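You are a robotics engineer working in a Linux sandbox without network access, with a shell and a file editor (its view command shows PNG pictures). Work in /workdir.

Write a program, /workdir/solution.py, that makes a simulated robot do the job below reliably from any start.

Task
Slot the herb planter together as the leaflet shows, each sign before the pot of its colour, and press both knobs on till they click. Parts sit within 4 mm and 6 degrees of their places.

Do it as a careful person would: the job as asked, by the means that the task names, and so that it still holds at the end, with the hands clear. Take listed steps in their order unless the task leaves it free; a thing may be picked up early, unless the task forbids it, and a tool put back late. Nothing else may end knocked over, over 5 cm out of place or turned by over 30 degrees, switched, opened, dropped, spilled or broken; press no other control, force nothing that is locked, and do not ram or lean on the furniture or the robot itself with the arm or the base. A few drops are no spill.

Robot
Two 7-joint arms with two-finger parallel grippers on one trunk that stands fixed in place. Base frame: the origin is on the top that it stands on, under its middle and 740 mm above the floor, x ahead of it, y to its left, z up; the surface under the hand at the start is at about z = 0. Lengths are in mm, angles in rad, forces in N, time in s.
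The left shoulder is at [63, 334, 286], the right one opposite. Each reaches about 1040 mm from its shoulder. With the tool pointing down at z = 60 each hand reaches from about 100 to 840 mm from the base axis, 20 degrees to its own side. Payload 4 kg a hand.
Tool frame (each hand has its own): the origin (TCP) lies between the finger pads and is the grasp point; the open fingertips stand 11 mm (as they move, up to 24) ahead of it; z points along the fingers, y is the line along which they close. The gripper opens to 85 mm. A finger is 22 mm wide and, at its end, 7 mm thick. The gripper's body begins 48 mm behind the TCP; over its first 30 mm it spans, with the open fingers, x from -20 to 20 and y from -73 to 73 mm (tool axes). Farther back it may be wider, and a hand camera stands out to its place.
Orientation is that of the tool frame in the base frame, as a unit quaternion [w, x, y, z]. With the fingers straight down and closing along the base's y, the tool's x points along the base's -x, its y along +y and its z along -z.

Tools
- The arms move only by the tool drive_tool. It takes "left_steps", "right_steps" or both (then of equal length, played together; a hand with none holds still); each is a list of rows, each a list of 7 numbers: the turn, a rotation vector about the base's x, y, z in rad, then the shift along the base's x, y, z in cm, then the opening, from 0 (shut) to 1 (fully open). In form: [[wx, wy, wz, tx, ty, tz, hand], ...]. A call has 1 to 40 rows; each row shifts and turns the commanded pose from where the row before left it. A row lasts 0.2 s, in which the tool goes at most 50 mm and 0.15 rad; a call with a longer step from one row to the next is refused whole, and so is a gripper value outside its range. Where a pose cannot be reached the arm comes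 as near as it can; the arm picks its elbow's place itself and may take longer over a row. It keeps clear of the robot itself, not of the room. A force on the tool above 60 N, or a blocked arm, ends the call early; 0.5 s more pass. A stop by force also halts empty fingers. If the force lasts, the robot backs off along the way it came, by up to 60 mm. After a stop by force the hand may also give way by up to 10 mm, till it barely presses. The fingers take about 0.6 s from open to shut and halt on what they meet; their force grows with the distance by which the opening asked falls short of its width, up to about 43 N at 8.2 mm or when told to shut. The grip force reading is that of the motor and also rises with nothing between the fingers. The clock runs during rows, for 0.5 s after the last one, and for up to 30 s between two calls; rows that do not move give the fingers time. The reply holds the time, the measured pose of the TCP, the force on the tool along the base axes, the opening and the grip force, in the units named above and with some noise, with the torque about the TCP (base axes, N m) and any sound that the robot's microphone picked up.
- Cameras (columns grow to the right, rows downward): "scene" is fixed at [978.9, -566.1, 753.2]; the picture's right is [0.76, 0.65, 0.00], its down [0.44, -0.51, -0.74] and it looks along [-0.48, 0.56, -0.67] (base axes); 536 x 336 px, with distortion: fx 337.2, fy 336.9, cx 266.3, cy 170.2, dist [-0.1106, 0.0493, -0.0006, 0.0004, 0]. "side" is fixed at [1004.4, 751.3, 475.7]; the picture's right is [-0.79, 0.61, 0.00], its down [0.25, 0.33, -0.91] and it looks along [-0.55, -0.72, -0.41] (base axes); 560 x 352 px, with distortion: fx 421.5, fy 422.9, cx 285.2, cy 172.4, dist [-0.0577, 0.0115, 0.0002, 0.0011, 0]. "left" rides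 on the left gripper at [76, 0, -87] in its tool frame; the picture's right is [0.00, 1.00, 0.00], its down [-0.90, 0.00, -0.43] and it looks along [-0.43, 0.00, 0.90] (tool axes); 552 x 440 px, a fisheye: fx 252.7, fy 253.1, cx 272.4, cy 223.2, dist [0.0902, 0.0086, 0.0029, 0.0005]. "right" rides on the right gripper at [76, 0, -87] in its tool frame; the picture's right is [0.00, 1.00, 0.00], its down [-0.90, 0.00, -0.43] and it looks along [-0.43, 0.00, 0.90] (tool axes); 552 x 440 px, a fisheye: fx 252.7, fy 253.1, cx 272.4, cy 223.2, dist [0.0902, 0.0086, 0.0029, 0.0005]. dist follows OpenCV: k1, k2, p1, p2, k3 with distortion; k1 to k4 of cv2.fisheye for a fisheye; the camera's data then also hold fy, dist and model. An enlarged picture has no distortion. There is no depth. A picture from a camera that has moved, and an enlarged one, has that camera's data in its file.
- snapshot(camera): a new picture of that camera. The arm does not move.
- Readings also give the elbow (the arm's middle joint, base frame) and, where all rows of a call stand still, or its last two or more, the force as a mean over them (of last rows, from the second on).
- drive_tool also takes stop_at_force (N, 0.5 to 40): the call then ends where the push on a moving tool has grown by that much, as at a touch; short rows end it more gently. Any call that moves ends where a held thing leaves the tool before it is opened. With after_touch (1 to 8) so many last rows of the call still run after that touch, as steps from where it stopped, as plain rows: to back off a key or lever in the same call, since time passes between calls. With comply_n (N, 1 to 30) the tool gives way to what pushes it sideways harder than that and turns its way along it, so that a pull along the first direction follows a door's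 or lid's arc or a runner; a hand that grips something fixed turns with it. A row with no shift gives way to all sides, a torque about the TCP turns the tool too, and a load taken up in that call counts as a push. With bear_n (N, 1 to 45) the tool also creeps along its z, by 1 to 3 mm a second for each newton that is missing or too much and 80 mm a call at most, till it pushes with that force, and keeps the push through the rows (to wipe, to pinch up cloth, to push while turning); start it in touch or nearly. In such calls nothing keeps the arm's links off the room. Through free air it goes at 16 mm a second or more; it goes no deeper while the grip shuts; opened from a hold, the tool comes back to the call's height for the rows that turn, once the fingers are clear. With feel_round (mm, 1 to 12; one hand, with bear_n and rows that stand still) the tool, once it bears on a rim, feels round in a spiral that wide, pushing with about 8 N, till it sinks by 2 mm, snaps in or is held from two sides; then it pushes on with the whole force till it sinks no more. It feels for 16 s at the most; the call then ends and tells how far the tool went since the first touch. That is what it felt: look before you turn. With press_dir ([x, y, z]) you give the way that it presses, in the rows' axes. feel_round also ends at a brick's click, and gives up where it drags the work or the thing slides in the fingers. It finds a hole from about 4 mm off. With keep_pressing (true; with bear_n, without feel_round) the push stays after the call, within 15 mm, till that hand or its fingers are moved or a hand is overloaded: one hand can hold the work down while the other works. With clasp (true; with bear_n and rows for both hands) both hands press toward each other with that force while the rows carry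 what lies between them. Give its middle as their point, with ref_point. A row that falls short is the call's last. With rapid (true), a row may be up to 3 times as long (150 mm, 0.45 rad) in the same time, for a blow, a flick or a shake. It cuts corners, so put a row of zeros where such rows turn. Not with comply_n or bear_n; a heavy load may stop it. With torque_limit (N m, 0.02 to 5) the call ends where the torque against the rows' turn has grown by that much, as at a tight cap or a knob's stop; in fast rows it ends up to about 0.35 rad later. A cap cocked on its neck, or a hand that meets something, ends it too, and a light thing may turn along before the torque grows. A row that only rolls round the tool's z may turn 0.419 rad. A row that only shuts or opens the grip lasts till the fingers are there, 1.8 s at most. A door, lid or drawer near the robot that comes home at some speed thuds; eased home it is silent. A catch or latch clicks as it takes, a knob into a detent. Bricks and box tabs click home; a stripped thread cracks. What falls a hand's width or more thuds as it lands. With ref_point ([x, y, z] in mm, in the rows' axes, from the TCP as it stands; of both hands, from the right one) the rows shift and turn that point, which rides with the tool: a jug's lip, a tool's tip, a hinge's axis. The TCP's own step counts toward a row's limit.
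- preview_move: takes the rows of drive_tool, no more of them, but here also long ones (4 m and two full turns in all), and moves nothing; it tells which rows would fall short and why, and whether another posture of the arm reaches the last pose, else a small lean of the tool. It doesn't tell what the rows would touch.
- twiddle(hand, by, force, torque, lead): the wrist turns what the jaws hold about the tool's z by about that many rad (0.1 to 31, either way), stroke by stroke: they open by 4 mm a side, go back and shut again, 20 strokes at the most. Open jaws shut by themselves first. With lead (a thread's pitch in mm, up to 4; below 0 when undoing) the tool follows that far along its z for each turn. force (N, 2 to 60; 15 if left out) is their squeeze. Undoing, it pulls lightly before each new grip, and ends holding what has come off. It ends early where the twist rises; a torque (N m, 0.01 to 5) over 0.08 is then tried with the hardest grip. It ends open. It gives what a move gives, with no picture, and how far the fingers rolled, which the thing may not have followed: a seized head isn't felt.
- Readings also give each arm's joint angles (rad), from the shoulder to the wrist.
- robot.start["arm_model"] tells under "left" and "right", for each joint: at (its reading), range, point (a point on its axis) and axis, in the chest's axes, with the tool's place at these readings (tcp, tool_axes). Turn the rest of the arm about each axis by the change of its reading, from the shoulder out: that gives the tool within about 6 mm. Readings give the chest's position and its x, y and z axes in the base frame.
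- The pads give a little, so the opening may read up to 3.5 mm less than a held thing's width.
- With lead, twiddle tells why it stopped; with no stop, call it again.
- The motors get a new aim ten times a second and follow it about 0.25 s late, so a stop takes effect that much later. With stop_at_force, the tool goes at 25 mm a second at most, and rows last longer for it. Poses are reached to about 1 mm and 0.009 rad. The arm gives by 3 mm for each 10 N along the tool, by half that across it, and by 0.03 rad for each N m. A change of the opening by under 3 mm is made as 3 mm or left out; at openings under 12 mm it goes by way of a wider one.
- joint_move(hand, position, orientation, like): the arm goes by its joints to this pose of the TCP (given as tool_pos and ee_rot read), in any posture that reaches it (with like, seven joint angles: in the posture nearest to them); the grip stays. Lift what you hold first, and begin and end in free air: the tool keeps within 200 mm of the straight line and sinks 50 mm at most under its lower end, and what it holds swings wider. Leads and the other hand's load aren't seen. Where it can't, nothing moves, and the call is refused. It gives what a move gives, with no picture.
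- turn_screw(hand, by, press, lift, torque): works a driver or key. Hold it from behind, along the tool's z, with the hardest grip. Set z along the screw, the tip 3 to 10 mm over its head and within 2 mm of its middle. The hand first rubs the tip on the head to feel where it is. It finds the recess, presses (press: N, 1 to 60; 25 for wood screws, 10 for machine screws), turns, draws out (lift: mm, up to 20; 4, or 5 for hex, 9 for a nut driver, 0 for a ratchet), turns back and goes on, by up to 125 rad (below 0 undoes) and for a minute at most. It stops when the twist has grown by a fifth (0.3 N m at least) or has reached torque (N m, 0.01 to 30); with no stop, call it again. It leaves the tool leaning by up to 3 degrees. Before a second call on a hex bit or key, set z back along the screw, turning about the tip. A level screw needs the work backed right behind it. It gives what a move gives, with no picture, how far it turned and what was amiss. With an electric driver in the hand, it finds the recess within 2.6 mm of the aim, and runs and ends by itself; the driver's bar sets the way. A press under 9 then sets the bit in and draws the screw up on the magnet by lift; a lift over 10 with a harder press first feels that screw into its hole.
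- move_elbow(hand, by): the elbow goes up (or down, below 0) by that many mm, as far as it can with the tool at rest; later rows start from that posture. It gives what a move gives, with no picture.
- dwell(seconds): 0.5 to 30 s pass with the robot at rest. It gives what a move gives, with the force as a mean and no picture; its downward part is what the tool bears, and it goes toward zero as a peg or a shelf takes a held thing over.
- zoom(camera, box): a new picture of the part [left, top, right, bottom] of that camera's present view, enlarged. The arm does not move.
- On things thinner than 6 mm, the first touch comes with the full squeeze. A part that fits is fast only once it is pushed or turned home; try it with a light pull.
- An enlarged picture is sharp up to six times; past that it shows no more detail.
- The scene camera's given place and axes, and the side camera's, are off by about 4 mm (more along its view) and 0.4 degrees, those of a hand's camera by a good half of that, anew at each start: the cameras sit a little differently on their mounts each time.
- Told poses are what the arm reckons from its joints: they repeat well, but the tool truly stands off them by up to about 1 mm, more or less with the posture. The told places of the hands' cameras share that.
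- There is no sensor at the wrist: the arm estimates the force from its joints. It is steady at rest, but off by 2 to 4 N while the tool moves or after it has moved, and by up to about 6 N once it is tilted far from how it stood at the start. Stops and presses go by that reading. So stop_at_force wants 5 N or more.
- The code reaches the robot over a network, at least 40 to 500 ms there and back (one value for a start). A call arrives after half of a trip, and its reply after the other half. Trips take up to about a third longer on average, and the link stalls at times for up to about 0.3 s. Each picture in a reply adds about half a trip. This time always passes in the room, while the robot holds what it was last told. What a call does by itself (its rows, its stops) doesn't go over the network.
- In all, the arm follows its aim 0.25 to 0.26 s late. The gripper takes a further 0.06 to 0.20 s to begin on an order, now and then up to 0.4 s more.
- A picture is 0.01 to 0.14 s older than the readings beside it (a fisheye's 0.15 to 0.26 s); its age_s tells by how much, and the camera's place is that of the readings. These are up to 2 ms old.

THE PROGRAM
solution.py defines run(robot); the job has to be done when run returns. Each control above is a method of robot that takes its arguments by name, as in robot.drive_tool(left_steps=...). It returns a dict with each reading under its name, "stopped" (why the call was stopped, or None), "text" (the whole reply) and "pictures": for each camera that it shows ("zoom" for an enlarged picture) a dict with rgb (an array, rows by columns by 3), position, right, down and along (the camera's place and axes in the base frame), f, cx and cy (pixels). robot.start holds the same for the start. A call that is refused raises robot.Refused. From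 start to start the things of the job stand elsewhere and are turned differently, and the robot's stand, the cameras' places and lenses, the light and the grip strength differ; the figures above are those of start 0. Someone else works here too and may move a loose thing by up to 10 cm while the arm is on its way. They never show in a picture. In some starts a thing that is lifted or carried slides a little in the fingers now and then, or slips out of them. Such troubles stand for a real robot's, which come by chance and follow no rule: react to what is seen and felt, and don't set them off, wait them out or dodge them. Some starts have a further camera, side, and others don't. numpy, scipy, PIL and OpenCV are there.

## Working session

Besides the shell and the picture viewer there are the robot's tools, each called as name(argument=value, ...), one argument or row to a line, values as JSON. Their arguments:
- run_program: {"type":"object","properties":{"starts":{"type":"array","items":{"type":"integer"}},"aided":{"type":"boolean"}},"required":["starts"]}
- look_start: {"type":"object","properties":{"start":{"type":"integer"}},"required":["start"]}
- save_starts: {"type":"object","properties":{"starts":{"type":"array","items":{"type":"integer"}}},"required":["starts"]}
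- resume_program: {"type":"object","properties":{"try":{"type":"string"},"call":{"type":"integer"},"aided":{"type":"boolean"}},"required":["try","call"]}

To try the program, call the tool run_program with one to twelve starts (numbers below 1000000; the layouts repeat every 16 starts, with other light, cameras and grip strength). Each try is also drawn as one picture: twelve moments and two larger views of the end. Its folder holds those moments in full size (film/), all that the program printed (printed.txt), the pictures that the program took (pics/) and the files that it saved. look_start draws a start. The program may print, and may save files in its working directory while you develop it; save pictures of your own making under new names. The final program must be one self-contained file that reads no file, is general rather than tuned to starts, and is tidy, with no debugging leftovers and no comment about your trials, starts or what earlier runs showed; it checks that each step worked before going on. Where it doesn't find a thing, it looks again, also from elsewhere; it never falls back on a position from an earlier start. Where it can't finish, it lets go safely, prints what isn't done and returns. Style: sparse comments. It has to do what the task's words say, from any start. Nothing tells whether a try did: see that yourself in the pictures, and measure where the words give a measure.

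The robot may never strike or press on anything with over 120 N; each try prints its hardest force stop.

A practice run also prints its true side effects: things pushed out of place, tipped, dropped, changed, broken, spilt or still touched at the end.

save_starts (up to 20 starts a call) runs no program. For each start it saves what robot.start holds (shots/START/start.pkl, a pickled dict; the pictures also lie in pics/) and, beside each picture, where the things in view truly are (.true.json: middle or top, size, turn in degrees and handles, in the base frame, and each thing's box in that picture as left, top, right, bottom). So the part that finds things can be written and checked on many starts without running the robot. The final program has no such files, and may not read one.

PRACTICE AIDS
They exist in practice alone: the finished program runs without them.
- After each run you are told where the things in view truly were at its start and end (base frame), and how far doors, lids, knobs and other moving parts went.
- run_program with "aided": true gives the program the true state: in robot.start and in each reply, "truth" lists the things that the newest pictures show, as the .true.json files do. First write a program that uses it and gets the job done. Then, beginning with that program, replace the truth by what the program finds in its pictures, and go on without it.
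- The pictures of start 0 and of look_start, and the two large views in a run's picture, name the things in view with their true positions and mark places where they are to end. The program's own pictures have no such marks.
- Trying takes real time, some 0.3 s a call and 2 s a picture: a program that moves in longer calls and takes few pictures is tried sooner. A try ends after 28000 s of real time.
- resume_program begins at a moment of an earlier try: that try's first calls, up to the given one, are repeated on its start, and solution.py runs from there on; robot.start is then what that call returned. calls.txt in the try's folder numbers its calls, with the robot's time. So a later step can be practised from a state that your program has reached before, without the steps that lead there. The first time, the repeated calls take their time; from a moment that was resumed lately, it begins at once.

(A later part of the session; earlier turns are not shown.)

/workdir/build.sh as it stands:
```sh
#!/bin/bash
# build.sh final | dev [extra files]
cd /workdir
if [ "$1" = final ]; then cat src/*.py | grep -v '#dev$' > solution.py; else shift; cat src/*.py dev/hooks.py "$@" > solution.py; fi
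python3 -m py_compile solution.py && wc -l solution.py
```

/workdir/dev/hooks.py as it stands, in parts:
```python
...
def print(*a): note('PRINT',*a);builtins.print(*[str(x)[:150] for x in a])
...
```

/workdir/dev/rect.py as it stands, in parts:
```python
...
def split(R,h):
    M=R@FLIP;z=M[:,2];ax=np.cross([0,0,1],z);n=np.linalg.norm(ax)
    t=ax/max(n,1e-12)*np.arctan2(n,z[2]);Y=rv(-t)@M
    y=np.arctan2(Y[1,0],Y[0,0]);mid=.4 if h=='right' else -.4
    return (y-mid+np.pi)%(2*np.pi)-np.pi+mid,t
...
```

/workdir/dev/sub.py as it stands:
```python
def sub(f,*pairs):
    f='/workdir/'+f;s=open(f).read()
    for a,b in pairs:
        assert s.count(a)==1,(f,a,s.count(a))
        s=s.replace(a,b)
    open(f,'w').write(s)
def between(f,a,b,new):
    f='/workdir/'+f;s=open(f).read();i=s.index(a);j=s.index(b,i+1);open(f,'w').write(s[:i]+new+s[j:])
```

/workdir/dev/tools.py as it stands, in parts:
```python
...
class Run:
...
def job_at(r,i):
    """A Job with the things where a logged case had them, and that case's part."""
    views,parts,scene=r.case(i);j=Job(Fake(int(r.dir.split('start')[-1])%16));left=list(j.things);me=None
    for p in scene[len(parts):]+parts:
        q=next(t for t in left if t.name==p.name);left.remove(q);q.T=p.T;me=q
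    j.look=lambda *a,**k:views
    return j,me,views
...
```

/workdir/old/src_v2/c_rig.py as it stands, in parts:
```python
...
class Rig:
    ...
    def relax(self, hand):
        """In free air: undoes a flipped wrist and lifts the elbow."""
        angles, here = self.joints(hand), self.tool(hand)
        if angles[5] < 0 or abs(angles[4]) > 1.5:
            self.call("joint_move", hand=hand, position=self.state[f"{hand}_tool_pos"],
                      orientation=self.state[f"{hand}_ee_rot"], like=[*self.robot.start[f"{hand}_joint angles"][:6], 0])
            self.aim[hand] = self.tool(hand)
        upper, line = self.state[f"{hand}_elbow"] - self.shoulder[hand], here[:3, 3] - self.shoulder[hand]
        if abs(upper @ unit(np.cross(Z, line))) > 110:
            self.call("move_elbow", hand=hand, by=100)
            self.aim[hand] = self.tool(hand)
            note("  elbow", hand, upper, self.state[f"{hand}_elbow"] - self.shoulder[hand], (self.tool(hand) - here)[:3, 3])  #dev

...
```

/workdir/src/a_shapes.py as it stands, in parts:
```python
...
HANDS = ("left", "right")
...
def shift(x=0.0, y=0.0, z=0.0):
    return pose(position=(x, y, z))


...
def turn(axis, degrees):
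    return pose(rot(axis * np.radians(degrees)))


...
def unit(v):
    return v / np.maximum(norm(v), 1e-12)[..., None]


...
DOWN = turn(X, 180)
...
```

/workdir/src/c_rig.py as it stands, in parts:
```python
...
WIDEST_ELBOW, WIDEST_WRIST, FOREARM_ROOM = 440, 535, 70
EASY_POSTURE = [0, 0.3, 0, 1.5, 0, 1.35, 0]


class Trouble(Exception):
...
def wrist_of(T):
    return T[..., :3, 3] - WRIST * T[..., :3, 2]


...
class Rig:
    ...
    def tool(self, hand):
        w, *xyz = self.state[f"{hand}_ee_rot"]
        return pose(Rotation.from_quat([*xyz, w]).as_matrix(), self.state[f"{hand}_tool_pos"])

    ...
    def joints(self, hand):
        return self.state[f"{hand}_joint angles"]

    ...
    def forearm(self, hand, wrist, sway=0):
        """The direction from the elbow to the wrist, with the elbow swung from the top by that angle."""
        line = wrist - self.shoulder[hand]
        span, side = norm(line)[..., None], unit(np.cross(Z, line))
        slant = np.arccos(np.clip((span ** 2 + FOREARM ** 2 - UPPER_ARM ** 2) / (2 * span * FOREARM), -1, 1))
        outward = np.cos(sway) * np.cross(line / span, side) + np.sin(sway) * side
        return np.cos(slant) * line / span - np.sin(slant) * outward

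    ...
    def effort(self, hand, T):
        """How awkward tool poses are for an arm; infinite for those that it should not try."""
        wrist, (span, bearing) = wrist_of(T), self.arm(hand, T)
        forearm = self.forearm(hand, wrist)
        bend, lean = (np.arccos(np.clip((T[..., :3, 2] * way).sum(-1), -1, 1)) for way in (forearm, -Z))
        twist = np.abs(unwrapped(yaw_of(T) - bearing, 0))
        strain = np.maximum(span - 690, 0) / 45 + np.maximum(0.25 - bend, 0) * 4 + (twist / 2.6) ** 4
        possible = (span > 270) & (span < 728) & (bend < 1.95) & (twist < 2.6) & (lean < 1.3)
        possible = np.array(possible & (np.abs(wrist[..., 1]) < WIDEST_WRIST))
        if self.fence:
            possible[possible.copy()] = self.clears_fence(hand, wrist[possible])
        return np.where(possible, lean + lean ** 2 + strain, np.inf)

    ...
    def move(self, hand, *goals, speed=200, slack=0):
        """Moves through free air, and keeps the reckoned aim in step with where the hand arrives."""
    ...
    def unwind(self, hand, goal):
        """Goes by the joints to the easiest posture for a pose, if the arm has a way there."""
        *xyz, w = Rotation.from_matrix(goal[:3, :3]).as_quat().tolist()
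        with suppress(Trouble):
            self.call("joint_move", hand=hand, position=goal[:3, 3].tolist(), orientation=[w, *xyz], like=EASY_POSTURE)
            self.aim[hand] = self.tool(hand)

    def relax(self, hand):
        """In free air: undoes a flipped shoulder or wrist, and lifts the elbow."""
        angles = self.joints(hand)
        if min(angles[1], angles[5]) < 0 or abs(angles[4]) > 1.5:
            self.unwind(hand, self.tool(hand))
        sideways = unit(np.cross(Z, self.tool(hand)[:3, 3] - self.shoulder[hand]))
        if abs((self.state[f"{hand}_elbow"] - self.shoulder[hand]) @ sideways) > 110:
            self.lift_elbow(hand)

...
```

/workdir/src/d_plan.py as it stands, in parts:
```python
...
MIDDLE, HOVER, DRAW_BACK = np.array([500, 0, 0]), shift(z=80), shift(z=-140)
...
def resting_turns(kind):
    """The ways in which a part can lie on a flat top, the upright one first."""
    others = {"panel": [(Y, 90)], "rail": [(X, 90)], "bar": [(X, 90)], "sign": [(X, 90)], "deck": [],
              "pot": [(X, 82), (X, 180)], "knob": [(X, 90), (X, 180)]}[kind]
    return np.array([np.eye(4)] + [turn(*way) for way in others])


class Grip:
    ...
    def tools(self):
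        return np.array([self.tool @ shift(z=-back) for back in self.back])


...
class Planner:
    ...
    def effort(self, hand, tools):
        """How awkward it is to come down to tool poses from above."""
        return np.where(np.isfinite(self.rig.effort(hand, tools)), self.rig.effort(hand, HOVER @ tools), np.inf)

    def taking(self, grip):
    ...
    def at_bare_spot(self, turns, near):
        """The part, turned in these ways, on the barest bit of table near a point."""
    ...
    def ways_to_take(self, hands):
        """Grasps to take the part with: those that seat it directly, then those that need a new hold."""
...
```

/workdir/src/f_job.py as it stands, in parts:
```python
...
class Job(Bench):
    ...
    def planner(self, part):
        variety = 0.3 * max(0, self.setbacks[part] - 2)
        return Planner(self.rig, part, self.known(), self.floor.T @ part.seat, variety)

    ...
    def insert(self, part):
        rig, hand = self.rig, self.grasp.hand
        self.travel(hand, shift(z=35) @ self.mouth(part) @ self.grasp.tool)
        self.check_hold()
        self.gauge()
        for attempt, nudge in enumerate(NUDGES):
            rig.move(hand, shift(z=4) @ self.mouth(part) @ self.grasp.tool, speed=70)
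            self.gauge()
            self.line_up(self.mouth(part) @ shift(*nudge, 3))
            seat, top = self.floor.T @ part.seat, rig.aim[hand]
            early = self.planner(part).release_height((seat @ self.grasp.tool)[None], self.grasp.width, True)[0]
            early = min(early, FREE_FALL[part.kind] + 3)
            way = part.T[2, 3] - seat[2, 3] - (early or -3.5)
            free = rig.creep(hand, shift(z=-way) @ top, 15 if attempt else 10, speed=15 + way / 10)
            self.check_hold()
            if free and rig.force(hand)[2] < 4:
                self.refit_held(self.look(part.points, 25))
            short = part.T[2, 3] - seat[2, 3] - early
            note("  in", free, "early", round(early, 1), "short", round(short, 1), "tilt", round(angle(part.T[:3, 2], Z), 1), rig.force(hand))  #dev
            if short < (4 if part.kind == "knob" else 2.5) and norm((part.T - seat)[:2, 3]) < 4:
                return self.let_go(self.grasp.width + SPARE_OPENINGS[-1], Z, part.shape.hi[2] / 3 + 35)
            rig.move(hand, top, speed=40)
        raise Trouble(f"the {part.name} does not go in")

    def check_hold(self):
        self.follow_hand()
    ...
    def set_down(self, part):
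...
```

```bash
cd /workdir && cp -r src old/src_v6 && cat > /tmp/ly.py <<'E'
exec(open('dev/tools.py').read())
rng=np.random.default_rng(1);out=[]
for run,tag in (('27.211','confirm knob'),('27.214','confirm knob'),('27.220','confirm knob'),('27.217','confirm green sign'),('27.220','confirm green sign'),('27.223','confirm orange pot'),('27.220','confirm purple pot'),('27.211','confirm panel'),('27.217','confirm rail')):
    r=Run(run);j,k,_=job_at(r,min(i for i,d in enumerate(r.dbg) if d[0]==tag));L=j.leaflet;j.rig.fence=L.T@shift(0,*L.shape.hi[1:]),210
    s=''
    for rest in resting_turns(k.kind)[1:]:
        for n in range(4):
            k.T=j.planner(k).at_bare_spot((turn(Z,rng.uniform(0,360))@rest)[None],np.array([rng.uniform(380,650),rng.uniform(-100,300),0]))[0]
            g=next(j.planner(k).ways_to_take(HANDS),None)
            if g is None:s+=' none';continue
            U=k.T@g.tool;w=wrist_of(U);s+=' %.1f/%+.1f'%(g.cost,U[:3,2]@np.cross(unit(np.cross(Z,w-j.rig.shoulder[g.hand])),j.rig.forearm(g.hand,w)))
    print(k.kind,s)
E
python3 /tmp/ly.py; python3 - <<'E'
exec(open('dev/sub.py').read())
sub('src/c_rig.py',("""        strain = np.maximum(span - 690, 0) / 45 + np.maximum(0.25 - bend, 0) * 4 + (twist / 2.6) ** 4
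""","""        overstretch = (T[..., :3, 2] * np.cross(forearm, unit(np.cross(Z, wrist - self.shoulder[hand])))).sum(-1)
        strain = np.maximum(span - 690, 0) / 45 + (twist / 2.6) ** 4
        strain += np.maximum(0.25 - bend, 0) * 4 + np.maximum(overstretch + 0.05, 0) * 8
"""))
sub('src/d_plan.py',("""        return np.where(np.isfinite(self.rig.effort(hand, tools)), self.rig.effort(hand, HOVER @ tools), np.inf)
""","""        return np.maximum(self.rig.effort(hand, tools), self.rig.effort(hand, HOVER @ tools))
"""))
sub('src/f_job.py',("""            rig.move(hand, top, speed=40)
""","""            rig.move(hand, top, speed=40)
        if part.kind == "knob":
            self.set_down(part)  # Its two ends are easier to tell apart on the table.
"""))
E
echo; python3 /tmp/ly.py
cat > solution.py <<'E'
import numpy as np
from scipy.spatial.transform import Rotation as R
def go(robot, h, p, pitch, like):
    *v, w = (R.from_rotvec([0, -pitch, 0]) * R.from_rotvec([np.pi, 0, 0])).as_quat().tolist()
    try: r = robot.joint_move(hand=h, position=p, orientation=[w, *v], like=like)
    except robot.Refused as e: return print("refused", str(e)[:120])
    print(r["t"], np.round(r[h+"_tool_pos"]), np.round(r[h+"_joint angles"], 1), np.round(r[h+"_elbow"]), [x[:60] for x in r["text"].split("\n") if "leant" in x])
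def run(robot):
    E = [0, .3, 0, 1.5, 0, 1.35, 0]
    go(robot, "left", [490, 330, 320], 0, E)
    for F in ([.3, .4, .5, 1.5, 2.8, -1.4, -2.8], [-.3, .4, -.5, 1.5, -2.8, -1.4, 2.8]):
        go(robot, "left", [680, 250, 450], 0.9, F)
        go(robot, "left", [490, 330, 320], 0, F)
        go(robot, "left", [680, 250, 450], 0.9, E)
        go(robot, "left", [490, 330, 320], 0, E)
E
```

```text
knob  3.2/+0.9 3.4/+0.9 3.6/-0.5 3.3/+0.2 0.9/+1.0 0.9/+1.0 0.9/+1.0 0.9/+1.0
knob  3.2/-0.4 4.6/+1.0 3.4/-0.0 3.5/+0.2 0.9/+0.9 0.9/+0.9 0.9/+0.9 0.9/+0.9
knob  3.8/+0.9 0.0/+0.9 3.8/+0.8 3.7/+0.0 1.7/+0.9 1.7/+0.9 1.7/+0.8 1.7/+0.8
sign  0.8/+0.6 0.7/+0.6 0.8/+0.6 0.7/+0.6
sign  0.7/+0.9 0.7/+0.7 0.7/+0.7 0.7/+0.9
pot  3.1/+0.6 2.7/-0.1 2.8/+0.6 4.0/+0.7 4.2/-0.4 4.1/-0.5 4.1/-0.5 4.1/-0.6
pot  2.8/+0.1 3.0/+0.9 2.7/+0.8 3.1/+0.9 4.2/+0.7 4.2/+0.7 4.2/+0.7 4.2/+0.7
panel  1.6/+0.5 1.6/+0.7 1.6/+0.7 1.6/+0.7
rail  1.6/+0.7 1.5/+0.7 1.6/+0.6 1.5/+0.7

knob  3.3/+0.9 3.6/+0.9 3.7/+0.5 3.3/+0.2 1.7/+0.9 1.7/+0.9 1.7/+0.9 1.7/+0.9
knob  3.2/+0.8 4.6/+1.0 3.7/+0.1 3.5/+0.2 1.7/+0.9 1.7/+1.0 1.7/+0.9 1.7/+0.9
knob  3.9/+0.9 0.0/+0.9 3.9/+0.8 3.8/+0.7 1.7/+0.9 1.7/+0.9 1.7/+0.8 1.7/+0.8
sign  0.8/+0.6 0.7/+0.6 0.8/+0.6 0.7/+0.6
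sign  0.7/+0.9 0.7/+0.7 0.7/+0.7 0.7/+0.9
pot  3.2/+0.6 2.7/+0.3 2.8/+0.6 4.0/+0.7 4.2/+0.5 4.2/+0.2 4.2/+0.2 4.2/+0.5
pot  2.8/+0.1 3.0/+0.9 2.8/+0.8 3.1/+0.9 4.2/+0.7 4.2/+0.7 4.2/+0.7 4.2/+0.7
panel  1.6/+0.5 1.6/+0.7 1.6/+0.7 1.6/+0.7
rail  1.6/+0.7 1.5/+0.7 1.6/+0.6 1.5/+0.7
```

run_program(
  starts=[215],
  aided=true,
)

```text
start 215: the program ran to its end; ended at 58 s after 9 calls; force stops 0; side effects: none; picture: runs/028_start215/film.png
truly, at the start (base frame, mm): planter floor middle [567.0, 10.0, 9.0], turned 103.0 degrees; end panel middle [487.0, 370.0, 81.0], turned 91.0 degrees; side rail middle [475.0, -303.0, 24.0], turned 98.0 degrees; end panel middle [486.0, 418.0, 81.0], turned 91.0 degrees; side rail middle [438.0, -308.0, 24.0], turned 98.0 degrees; planter deck middle [609.0, -285.0, 23.0], turned 98.0 degrees; handle bar middle [518.0, -297.0, 25.0], turned 98.0 degrees; herb pot middle [466.0, 209.0, 37.0], turned 91.0 degrees; basil sign middle [632.0, 209.0, 33.0], turned 91.0 degrees; herb pot middle [465.0, 297.0, 37.0], turned 91.0 degrees; thyme sign middle [617.0, 280.0, 33.0], turned 91.0 degrees; herb pot middle [541.0, 255.0, 37.0], turned 91.0 degrees; sage sign middle [629.0, 352.0, 33.0], turned 91.0 degrees; locking knob middle [657.0, 437.0, 15.0], turned 12.0 degrees; locking knob middle [510.0, 461.0, 9.0], turned 176.0 degrees; pot board middle [554.0, 309.0, 14.0], turned 91.0 degrees
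truly, at the end (base frame, mm): planter floor middle [567.0, 10.0, 9.0], turned 103.0 degrees; end panel middle [487.0, 370.0, 81.0], turned 91.0 degrees; side rail middle [475.0, -303.0, 24.0], turned 98.0 degrees; end panel middle [486.0, 418.0, 81.0], turned 91.0 degrees; side rail middle [438.0, -308.0, 24.0], turned 98.0 degrees; planter deck middle [609.0, -285.0, 23.0], turned 98.0 degrees; handle bar middle [518.0, -297.0, 25.0], turned 98.0 degrees; herb pot middle [466.0, 209.0, 37.0], turned 91.0 degrees; basil sign middle [632.0, 209.0, 33.0], turned 91.0 degrees; herb pot middle [465.0, 297.0, 37.0], turned 91.0 degrees; thyme sign middle [617.0, 280.0, 33.0], turned 91.0 degrees; herb pot middle [541.0, 255.0, 37.0], turned 91.0 degrees; sage sign middle [629.0, 352.0, 33.0], turned 91.0 degrees; locking knob middle [657.0, 437.0, 15.0], turned 12.0 degrees; locking knob middle [510.0, 461.0, 9.0], turned 176.0 degrees; pot board middle [554.0, 309.0, 14.0], turned 91.0 degrees
7.9 [490. 330. 320.] [-0.   0.3 -0.   1.5  0.   1.4 -0. ] [181. 336. 689.] []
17.8 [680. 250. 450.] [ 1.2  0.4  1.4  1.6  2.4 -0.6 -2.7] [132. 184. 674.] []
21.0 [490. 330. 320.] [ 0.4  0.3  0.6  1.5  3.  -1.4 -3. ] [182. 280. 685.] []
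28.6 [680. 250. 450.] [-0.4  0.3 -0.7  1.5  0.7  0.6 -0.7] [153. 373. 694.] []
31.7 [490. 330. 320.] [-0.   0.3  0.   1.5 -0.   1.4  0. ] [180. 336. 689.] []
39.9 [680. 250. 450.] [-0.4  0.3 -0.9  1.6 -2.3 -0.6  2.4] [158. 386. 691.] []
43.1 [490. 330. 320.] [-0.6  0.4 -0.8  1.5 -2.9 -1.4  2.9] [190. 418. 676.] []
54.9 [680. 250. 450.] [-0.4  0.3 -0.7  1.6  0.7  0.6 -0.7] [152. 372. 694.] []
58.0 [490. 330. 320.] [-0.   0.3 -0.   1.5  0.   1.4 -0. ] [181. 336. 689.] []
```

```bash
cd /workdir && python3 - <<'E'
exec(open('dev/sub.py').read())
sub('src/c_rig.py',("""        angles = self.joints(hand)
        if min(angles[1], angles[5]) < 0 or abs(angles[4]) > 1.5:
            self.unwind(hand, self.tool(hand))
""","""        angles, here = self.joints(hand), self.tool(hand)
        if angles[5] < 0:
            self.unwind(hand, shift(y=0.75 * self.shoulder[hand][1]) @ OUTSTRETCHED)
        if min(angles[1], angles[5]) < 0 or abs(angles[4]) > 1.5:
            self.unwind(hand, here)
"""),("""EASY_POSTURE = [0, 0.3, 0, 1.5, 0, 1.35, 0]
""","""EASY_POSTURE = [0, 0.3, 0, 1.5, 0, 1.35, 0]
OUTSTRETCHED = shift(680, 0, 450) @ turn(Y, -52) @ DOWN
"""))
E
cat > /tmp/cfg.py <<'E'
SALT=23
CHANCE=dict(panel=.2,rail=.2,deck=.2,pot=.2,sign=.15,bar=.25,knob=.5)
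NOSIDE=3
E
./build.sh dev dev/drops.py /tmp/cfg.py; cp -r src old/src_v7
```

```text
1998 solution.py
```

run_program(
  starts=[209,216,218,219,221,222,228,231],
  aided=true,
)

```text
start 209: the program ran to its end; ended at 1490 s after 1091 calls; force stops 0; side effects: none; picture: runs/029_start209/film.png
truly, at the start (base frame, mm): planter floor middle [495.0, 29.0, 9.0], turned 66.0 degrees; end panel middle [431.0, 381.0, 81.0], turned 93.0 degrees; side rail middle [445.0, -282.0, 24.0], turned 95.0 degrees; end panel middle [428.0, 429.0, 81.0], turned 93.0 degrees; side rail middle [407.0, -286.0, 24.0], turned 95.0 degrees; planter deck middle [579.0, -271.0, 23.0], turned 95.0 degrees; handle bar middle [488.0, -279.0, 25.0], turned 95.0 degrees; herb pot middle [415.0, 220.0, 37.0], turned 93.0 degrees; basil sign middle [581.0, 225.0, 33.0], turned 93.0 degrees; herb pot middle [411.0, 308.0, 37.0], turned 93.0 degrees; thyme sign middle [564.0, 296.0, 33.0], turned 93.0 degrees; herb pot middle [489.0, 268.0, 37.0], turned 93.0 degrees; sage sign middle [574.0, 368.0, 33.0], turned 93.0 degrees; locking knob middle [638.0, 394.0, 11.0], turned 116.0 degrees; locking knob middle [562.0, 427.0, 15.0], turned -142.0 degrees; pot board middle [500.0, 322.0, 14.0], turned 93.0 degrees
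truly, at the end (base frame, mm): planter floor middle [495.0, 29.0, 9.0], turned 67.0 degrees; end panel middle [452.0, -73.0, 82.0], turned 67.0 degrees; side rail middle [458.0, 45.0, 42.0], turned 67.0 degrees; end panel middle [539.0, 129.0, 82.0], turned 67.0 degrees; side rail middle [533.0, 13.0, 42.0], turned 67.0 degrees; planter deck middle [495.0, 29.0, 63.0], turned 67.0 degrees; handle bar middle [496.0, 28.0, 143.0], turned 67.0 degrees; herb pot middle [463.0, -31.0, 49.0], turned 82.0 degrees; basil sign middle [497.0, -46.0, 63.0], turned 67.0 degrees; herb pot middle [490.0, 31.0, 49.0], turned 22.0 degrees; thyme sign middle [524.0, 17.0, 63.0], turned 66.0 degrees; herb pot middle [517.0, 93.0, 49.0], turned 22.0 degrees; sage sign middle [551.0, 79.0, 63.0], turned 67.0 degrees; locking knob middle [452.0, -73.0, 156.0], turned -43.0 degrees; locking knob middle [539.0, 129.0, 156.0], turned -172.0 degrees; pot board middle [499.0, 322.0, 14.0], turned 93.0 degrees
TEST DROP panel 226 [482. 282. 223.] opening 0.0
panel: test drop
TEST DROP rail 117 [ 446. -252.  149.] opening 0.0
rail: test drop
TEST DROP rail 74 [ 413. -274.  110.] opening 0.0
rail: test drop
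rail: the rail lay where the fingers could not take it
rail: the rail lay where the fingers could not take it
knob: the knob has moved
TEST DROP knob 44 [560. 426.  76.] opening 0.0
knob: test drop
The planter is assembled and both knobs have clicked.
real 2367 s cpu 278 s

start 216: the program ran to its end; ended at 1635 s after 1821 calls; force stops 0; side effects: none; picture: runs/029_start216/film.png
truly, at the start (base frame, mm): planter floor middle [505.0, -4.0, 9.0], turned 99.0 degrees; end panel middle [434.0, 377.0, 81.0], turned 90.0 degrees; side rail middle [436.0, -302.0, 24.0], turned 94.0 degrees; end panel middle [434.0, 425.0, 81.0], turned 90.0 degrees; side rail middle [398.0, -305.0, 24.0], turned 94.0 degrees; planter deck middle [571.0, -294.0, 23.0], turned 94.0 degrees; handle bar middle [479.0, -300.0, 25.0], turned 94.0 degrees; herb pot middle [410.0, 217.0, 37.0], turned 90.0 degrees; basil sign middle [576.0, 213.0, 33.0], turned 90.0 degrees; herb pot middle [410.0, 305.0, 37.0], turned 90.0 degrees; thyme sign middle [562.0, 285.0, 33.0], turned 90.0 degrees; herb pot middle [486.0, 261.0, 37.0], turned 90.0 degrees; sage sign middle [576.0, 357.0, 33.0], turned 90.0 degrees; locking knob middle [627.0, 379.0, 15.0], turned 40.0 degrees; locking knob middle [642.0, 211.0, 11.0], turned 53.0 degrees; planter leaflet middle [216.0, 18.0, 133.0], turned 89.0 degrees
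truly, at the end (base frame, mm): planter floor middle [505.0, -5.0, 9.0], turned 99.0 degrees; end panel middle [523.0, -113.0, 82.0], turned 99.0 degrees; side rail middle [465.0, -11.0, 42.0], turned 99.0 degrees; end panel middle [487.0, 104.0, 82.0], turned 100.0 degrees; side rail middle [546.0, 2.0, 42.0], turned 99.0 degrees; planter deck middle [505.0, -5.0, 63.0], turned 99.0 degrees; handle bar middle [505.0, -5.0, 143.0], turned 99.0 degrees; herb pot middle [510.0, -73.0, 49.0], turned 88.0 degrees; basil sign middle [547.0, -67.0, 63.0], turned 100.0 degrees; herb pot middle [500.0, -6.0, 49.0], turned 39.0 degrees; thyme sign middle [536.0, 1.0, 63.0], turned -81.0 degrees; herb pot middle [489.0, 61.0, 49.0], turned 55.0 degrees; sage sign middle [525.0, 67.0, 63.0], turned 99.0 degrees; locking knob middle [523.0, -113.0, 156.0], turned -178.0 degrees; locking knob middle [487.0, 104.0, 156.0], turned 39.0 degrees; pot board middle [500.0, 315.0, 14.0], turned 90.0 degrees
TEST DROP green pot 107 [422. 180. 166.] opening 0.0
green pot: test drop
TEST DROP green sign 262 [557.  17. 175.] opening 0.0
green sign: test drop
TEST DROP orange sign 38 [561. 285.  98.] opening 0.0
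orange sign: test drop
orange sign: the orange sign lay where the fingers could not take it
orange sign: the orange sign lay where the fingers could not take it
orange sign: the orange sign lay where the fingers could not take it
orange sign: the orange sign lay where the fingers could not take it
TEST DROP bar 83 [ 479. -283.  110.] opening 0.0
bar: test drop
TEST DROP knob 86 [616. 336.  87.] opening 0.0
knob: test drop
knob: the knob does not go in
knob: the knob has moved
knob: the knob lay where the fingers could not take it
knob: the knob lay where the fingers could not take it
The planter is assembled and both knobs have clicked.
real 2967 s cpu 512 s

start 218: the program ran to its end; ended at 920 s after 886 calls; force stops 0; side effects: none; picture: runs/029_start218/film.png
truly, at the start (base frame, mm): planter floor middle [513.0, 37.0, 9.0], turned 92.0 degrees; end panel middle [434.0, 377.0, 81.0], turned 90.0 degrees; side rail middle [449.0, -262.0, 24.0], turned 88.0 degrees; end panel middle [434.0, 425.0, 81.0], turned 90.0 degrees; side rail middle [411.0, -261.0, 24.0], turned 88.0 degrees; planter deck middle [584.0, -266.0, 23.0], turned 88.0 degrees; handle bar middle [492.0, -263.0, 25.0], turned 88.0 degrees; herb pot middle [410.0, 217.0, 37.0], turned 90.0 degrees; basil sign middle [576.0, 213.0, 33.0], turned 90.0 degrees; herb pot middle [410.0, 305.0, 37.0], turned 90.0 degrees; thyme sign middle [562.0, 285.0, 33.0], turned 90.0 degrees; herb pot middle [486.0, 261.0, 37.0], turned 90.0 degrees; sage sign middle [576.0, 357.0, 33.0], turned 90.0 degrees; locking knob middle [437.0, 461.0, 11.0], turned -8.0 degrees; locking knob middle [608.0, 433.0, 15.0], turned 31.0 degrees; pot board middle [500.0, 315.0, 14.0],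 turned 90.0 degrees
truly, at the end (base frame, mm): planter floor middle [513.0, 37.0, 9.0], turned 92.0 degrees; end panel middle [516.0, -73.0, 82.0], turned 92.0 degrees; side rail middle [472.0, 36.0, 42.0], turned 92.0 degrees; end panel middle [508.0, 147.0, 82.0], turned 92.0 degrees; side rail middle [553.0, 38.0, 42.0], turned 92.0 degrees; planter deck middle [512.0, 37.0, 63.0], turned 92.0 degrees; handle bar middle [512.0, 37.0, 143.0], turned 92.0 degrees; herb pot middle [509.0, -31.0, 49.0], turned 47.0 degrees; basil sign middle [546.0, -30.0, 63.0], turned 92.0 degrees; herb pot middle [506.0, 37.0, 49.0], turned 43.0 degrees; thyme sign middle [543.0, 38.0, 63.0], turned 92.0 degrees; herb pot middle [503.0, 105.0, 49.0], turned 29.0 degrees; sage sign middle [540.0, 106.0, 63.0], turned 92.0 degrees; locking knob middle [508.0, 147.0, 156.0], turned 62.0 degrees; locking knob middle [516.0, -73.0, 156.0], turned -31.0 degrees; pot board middle [500.0, 314.0, 14.0], turned 90.0 degrees
purple pot: the purple pot has moved
TEST DROP knob 26 [435. 464.  55.] opening 0.0
knob: test drop
The planter is assembled and both knobs have clicked.
real 1717 s cpu 236 s

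start 219: the program ran to its end; ended at 1330 s after 1147 calls; force stops 0; side effects: none; picture: runs/029_start219/film.png
truly, at the start (base frame, mm): planter floor middle [511.0, 38.0, 9.0], turned 89.0 degrees; end panel middle [434.0, 377.0, 81.0], turned 90.0 degrees; side rail middle [443.0, -297.0, 24.0], turned 86.0 degrees; end panel middle [434.0, 425.0, 81.0], turned 90.0 degrees; side rail middle [405.0, -294.0, 24.0], turned 86.0 degrees; planter deck middle [578.0, -305.0, 23.0], turned 86.0 degrees; handle bar middle [486.0, -299.0, 25.0], turned 86.0 degrees; herb pot middle [410.0, 217.0, 37.0], turned 90.0 degrees; basil sign middle [576.0, 213.0, 33.0], turned 90.0 degrees; herb pot middle [410.0, 305.0, 37.0], turned 90.0 degrees; thyme sign middle [562.0, 285.0, 33.0], turned 90.0 degrees; herb pot middle [486.0, 261.0, 37.0], turned 90.0 degrees; sage sign middle [576.0, 357.0, 33.0], turned 90.0 degrees; locking knob middle [591.0, 456.0, 12.0], turned 84.0 degrees; locking knob middle [652.0, 437.0, 9.0], turned -147.0 degrees; planter leaflet middle [229.0, 2.0, 133.0], turned 97.0 degrees
truly, at the end (base frame, mm): planter floor middle [511.0, 38.0, 9.0], turned 89.0 degrees; end panel middle [509.0, -72.0, 82.0], turned 89.0 degrees; side rail middle [470.0, 39.0, 42.0], turned -91.0 degrees; end panel middle [513.0, 148.0, 82.0], turned 89.0 degrees; side rail middle [552.0, 37.0, 42.0], turned 89.0 degrees; planter deck middle [511.0, 37.0, 63.0], turned 89.0 degrees; handle bar middle [511.0, 38.0, 143.0], turned 89.0 degrees; herb pot middle [504.0, -31.0, 49.0], turned 60.0 degrees; basil sign middle [541.0, -32.0, 63.0], turned 89.0 degrees; herb pot middle [505.0, 37.0, 49.0], turned 59.0 degrees; thyme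 sign middle [542.0, 37.0, 63.0], turned 89.0 degrees; herb pot middle [506.0, 105.0, 49.0], turned 44.0 degrees; sage sign middle [544.0, 104.0, 63.0], turned 89.0 degrees; locking knob middle [513.0, 147.0, 156.0], turned -32.0 degrees; locking knob middle [509.0, -72.0, 156.0], turned 151.0 degrees; pot board middle [499.0, 315.0, 14.0], turned 90.0 degrees
TEST DROP panel 26 [433. 424. 148.] opening 6.0
panel: test drop
TEST DROP rail 129 [ 448. -234.  124.] opening 0.0
rail: test drop
rail: the rail has moved
TEST DROP knob 182 [618. 314. 124.] opening 0.0
knob: test drop
The planter is assembled and both knobs have clicked.
real 2190 s cpu 259 s

start 221: the program ran to its end; ended at 1178 s after 864 calls; force stops 0; side effects: none; picture: runs/029_start221/film.png
truly, at the start (base frame, mm): planter floor middle [565.0, 30.0, 9.0], turned 93.0 degrees; end panel middle [426.0, 388.0, 81.0], turned 89.0 degrees; side rail middle [431.0, -272.0, 24.0], turned 88.0 degrees; end panel middle [427.0, 436.0, 81.0], turned 89.0 degrees; side rail middle [393.0, -271.0, 24.0], turned 88.0 degrees; planter deck middle [567.0, -276.0, 23.0], turned 88.0 degrees; handle bar middle [474.0, -273.0, 25.0], turned 88.0 degrees; herb pot middle [401.0, 228.0, 37.0], turned 89.0 degrees; basil sign middle [567.0, 222.0, 33.0], turned 89.0 degrees; herb pot middle [401.0, 316.0, 37.0], turned 89.0 degrees; thyme sign middle [553.0, 294.0, 33.0], turned 89.0 degrees; herb pot middle [477.0, 271.0, 37.0], turned 89.0 degrees; sage sign middle [568.0, 366.0, 33.0], turned 89.0 degrees; locking knob middle [552.0, 435.0, 15.0], turned -133.0 degrees; locking knob middle [640.0, 458.0, 9.0], turned -26.0 degrees; planter leaflet middle [183.0, -24.0, 133.0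], turned 91.0 degrees
truly, at the end (base frame, mm): planter floor middle [565.0, 30.0, 9.0], turned 93.0 degrees; end panel middle [571.0, -80.0, 82.0], turned 93.0 degrees; side rail middle [524.0, 28.0, 42.0], turned 93.0 degrees; end panel middle [560.0, 140.0, 82.0], turned 93.0 degrees; side rail middle [606.0, 32.0, 42.0], turned 93.0 degrees; planter deck middle [565.0, 30.0, 63.0], turned 93.0 degrees; handle bar middle [565.0, 30.0, 143.0], turned 93.0 degrees; herb pot middle [562.0, -38.0, 49.0], turned 51.0 degrees; basil sign middle [600.0, -37.0, 63.0], turned 93.0 degrees; herb pot middle [559.0, 30.0, 49.0], turned 63.0 degrees; thyme sign middle [596.0, 31.0, 63.0], turned 92.0 degrees; herb pot middle [556.0, 98.0, 49.0], turned 47.0 degrees; sage sign middle [593.0, 99.0, 63.0], turned 93.0 degrees; locking knob middle [560.0, 140.0, 156.0], turned 169.0 degrees; locking knob middle [571.0, -80.0, 156.0], turned -86.0 degrees; pot board middle [492.0, 323.0, 14.0], turned 89.0 degrees
TEST DROP green sign 17 [573. 224.  84.] opening 0.0
green sign: test drop
TEST DROP knob 115 [551. 375. 113.] opening 0.0
knob: test drop
The planter is assembled and both knobs have clicked.
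real 1965 s cpu 218 s

start 222: the program ran to its end; ended at 972 s after 1049 calls; force stops 0; side effects: none; picture: runs/029_start222/film.png
truly, at the start (base frame, mm): planter floor middle [495.0, 16.0, 9.0], turned 119.0 degrees; end panel middle [440.0, 379.0, 81.0], turned 91.0 degrees; side rail middle [444.0, -281.0, 24.0], turned 84.0 degrees; end panel middle [440.0, 427.0, 81.0], turned 91.0 degrees; side rail middle [407.0, -277.0, 24.0], turned 84.0 degrees; planter deck middle [579.0, -294.0, 23.0], turned 84.0 degrees; handle bar middle [487.0, -285.0, 25.0], turned 84.0 degrees; herb pot middle [418.0, 218.0, 37.0], turned 91.0 degrees; basil sign middle [584.0, 216.0, 33.0], turned 91.0 degrees; herb pot middle [417.0, 306.0, 37.0], turned 91.0 degrees; thyme sign middle [569.0, 288.0, 33.0], turned 91.0 degrees; herb pot middle [494.0, 263.0, 37.0], turned 91.0 degrees; sage sign middle [583.0, 360.0, 33.0], turned 91.0 degrees; locking knob middle [632.0, 456.0, 12.0], turned -37.0 degrees; locking knob middle [536.0, 393.0, 15.0], turned -138.0 degrees; pot board middle [507.0, 317.0, 14.0], turned 91.0 degrees
truly, at the end (base frame, mm): planter floor middle [495.0, 16.0, 9.0], turned 119.0 degrees; end panel middle [548.0, -80.0, 82.0], turned 119.0 degrees; side rail middle [459.0, -3.0, 42.0], turned 119.0 degrees; end panel middle [442.0, 113.0, 82.0], turned 119.0 degrees; side rail middle [531.0, 36.0, 42.0], turned 119.0 degrees; planter deck middle [496.0, 16.0, 63.0], turned 119.0 degrees; handle bar middle [495.0, 16.0, 143.0], turned 119.0 degrees; herb pot middle [523.0, -46.0, 49.0], turned 38.0 degrees; basil sign middle [555.0, -29.0, 63.0], turned 119.0 degrees; herb pot middle [491.0, 13.0, 49.0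], turned 47.0 degrees; thyme sign middle [523.0, 31.0, 63.0], turned 119.0 degrees; herb pot middle [458.0, 73.0, 49.0], turned 59.0 degrees; sage sign middle [490.0, 91.0, 63.0], turned 119.0 degrees; locking knob middle [442.0, 113.0, 156.0], turned -72.0 degrees; locking knob middle [548.0, -80.0, 156.0], turned -165.0 degrees; pot board middle [507.0, 318.0, 14.0], turned 91.0 degrees
TEST DROP deck 61 [ 567. -315.   94.] opening 0.0
deck: test drop
TEST DROP orange pot 60 [422. 292. 126.] opening 0.0
orange pot: test drop
TEST DROP knob 32 [536. 393.  65.] opening 0.0
knob: test drop
TEST DROP knob 43 [634. 460.  73.] opening 0.0
knob: test drop
The planter is assembled and both knobs have clicked.
real 1826 s cpu 253 s

start 228: the program ran to its end; ended at 1149 s after 975 calls; force stops 0; side effects: none; picture: runs/029_start228/film.png
truly, at the start (base frame, mm): planter floor middle [515.0, 5.0, 9.0], turned 114.0 degrees; end panel middle [491.0, 376.0, 81.0], turned 89.0 degrees; side rail middle [504.0, -314.0, 24.0], turned 98.0 degrees; end panel middle [491.0, 424.0, 81.0], turned 89.0 degrees; side rail middle [466.0, -319.0, 24.0], turned 98.0 degrees; planter deck middle [638.0, -295.0, 23.0], turned 98.0 degrees; handle bar middle [547.0, -308.0, 25.0], turned 98.0 degrees; herb pot middle [465.0, 216.0, 37.0], turned 89.0 degrees; basil sign middle [631.0, 210.0, 33.0], turned 89.0 degrees; herb pot middle [466.0, 304.0, 37.0], turned 89.0 degrees; thyme sign middle [618.0, 282.0, 33.0], turned 89.0 degrees; herb pot middle [541.0, 259.0, 37.0], turned 89.0 degrees; sage sign middle [633.0, 354.0, 33.0], turned 89.0 degrees; locking knob middle [682.0, 411.0, 15.0], turned 164.0 degrees; locking knob middle [585.0, 421.0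, 15.0], turned 89.0 degrees; rail board middle [579.0, -303.0, 10.0], turned 98.0 degrees
truly, at the end (base frame, mm): planter floor middle [515.0, 5.0, 9.0], turned 114.0 degrees; end panel middle [560.0, -95.0, 82.0], turned 114.0 degrees; side rail middle [478.0, -12.0, 42.0], turned -66.0 degrees; end panel middle [470.0, 105.0, 82.0], turned 114.0 degrees; side rail middle [553.0, 22.0, 42.0], turned -66.0 degrees; planter deck middle [515.0, 5.0, 63.0], turned 114.0 degrees; handle bar middle [515.0, 5.0, 143.0], turned -66.0 degrees; herb pot middle [538.0, -59.0, 49.0], turned 84.0 degrees; basil sign middle [572.0, -44.0, 63.0], turned 114.0 degrees; herb pot middle [510.0, 3.0, 49.0], turned 65.0 degrees; thyme sign middle [544.0, 18.0, 63.0], turned 114.0 degrees; herb pot middle [481.0, 64.0, 49.0], turned 69.0 degrees; sage sign middle [516.0, 80.0, 63.0], turned 114.0 degrees; locking knob middle [470.0, 105.0, 156.0], turned 127.0 degrees; locking knob middle [560.0, -95.0, 156.0], turned 67.0 degrees; pot board middle [556.0, 312.0, 14.0], turned 89.0 degrees
TEST DROP deck 193 [ 612. -267.  212.] opening 0.0
deck: test drop
TEST DROP knob 26 [582. 420.  58.] opening 0.0
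knob: test drop
knob: stopped in row 6 (left hand): the held thing left the tool; the commanded pose is now the measured one
The planter is assembled and both knobs have clicked.
real 1989 s cpu 239 s

start 231: the program ran to its end; ended at 797 s after 793 calls; force stops 0; side effects: none; picture: runs/029_start231/film.png
truly, at the start (base frame, mm): planter floor middle [567.0, 9.0, 9.0], turned 103.0 degrees; end panel middle [487.0, 369.0, 81.0], turned 91.0 degrees; side rail middle [475.0, -303.0, 24.0], turned 98.0 degrees; end panel middle [486.0, 417.0, 81.0], turned 91.0 degrees; side rail middle [438.0, -308.0, 24.0], turned 98.0 degrees; planter deck middle [609.0, -285.0, 23.0], turned 98.0 degrees; handle bar middle [518.0, -298.0, 25.0], turned 98.0 degrees; herb pot middle [466.0, 209.0, 37.0], turned 91.0 degrees; basil sign middle [633.0, 208.0, 33.0], turned 91.0 degrees; herb pot middle [465.0, 297.0, 37.0], turned 91.0 degrees; thyme sign middle [617.0, 280.0, 33.0], turned 91.0 degrees; herb pot middle [542.0, 254.0, 37.0], turned 91.0 degrees; sage sign middle [630.0, 352.0, 33.0], turned 91.0 degrees; locking knob middle [657.0, 437.0, 15.0], turned 12.0 degrees; locking knob middle [510.0, 461.0, 9.0], turned 176.0 degrees; planter leaflet middle [198.0, 24.0, 133.0], turned 91.0 degrees
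truly, at the end (base frame, mm): planter floor middle [567.0, 9.0, 9.0], turned 103.0 degrees; end panel middle [593.0, -98.0, 82.0], turned 103.0 degrees; side rail middle [528.0, 0.0, 42.0], turned -77.0 degrees; end panel middle [542.0, 116.0, 82.0], turned 103.0 degrees; side rail middle [607.0, 19.0, 42.0], turned -77.0 degrees; planter deck middle [568.0, 10.0, 63.0], turned 103.0 degrees; handle bar middle [568.0, 9.0, 143.0], turned -77.0 degrees; herb pot middle [577.0, -59.0, 49.0], turned 73.0 degrees; basil sign middle [614.0, -49.0, 63.0], turned 103.0 degrees; herb pot middle [562.0, 8.0, 49.0], turned 58.0 degrees; thyme sign middle [598.0, 17.0, 63.0], turned 103.0 degrees; herb pot middle [546.0, 74.0, 49.0], turned 58.0 degrees; sage sign middle [582.0, 83.0, 63.0], turned 103.0 degrees; locking knob middle [593.0, -98.0, 156.0], turned -30.0 degrees; locking knob middle [542.0, 116.0, 156.0], turned 55.0 degrees; pot board middle [554.0, 309.0, 14.0], turned 91.0 degrees
TEST DROP panel 264 [522. 227. 222.] opening 6.1
panel: test drop
The planter is assembled and both knobs have clicked.
real 1506 s cpu 193 s
```

```bash
cd /workdir && cat build.sh && ./build.sh final && wc solution.py && awk 'length>120' solution.py | head; grep -nE 'truth|note\(|dbg\(|#dev|open\(' solution.py | head; ls; ls src old
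```

```text
#!/bin/bash
# build.sh final | dev [extra files]
cd /workdir
if [ "$1" = final ]; then cat src/*.py | grep -v '#dev$' > solution.py; else shift; cat src/*.py dev/hooks.py "$@" > solution.py; fi
python3 -m py_compile solution.py && wc -l solution.py
1908 solution.py
 1908 11483 95609 solution.py
__pycache__
build.sh
dev
mont.py
old
pics
runs
shots
show_truth.py
solution.py
src
start0
old:
solution_v4_dev.py
solution_v5_final.py
src_v1
src_v2
src_v3
src_v4
src_v5
src_v6
src_v7

src:
a_shapes.py
b_fit.py
c_rig.py
d_plan.py
e_bench.py
f_job.py
```

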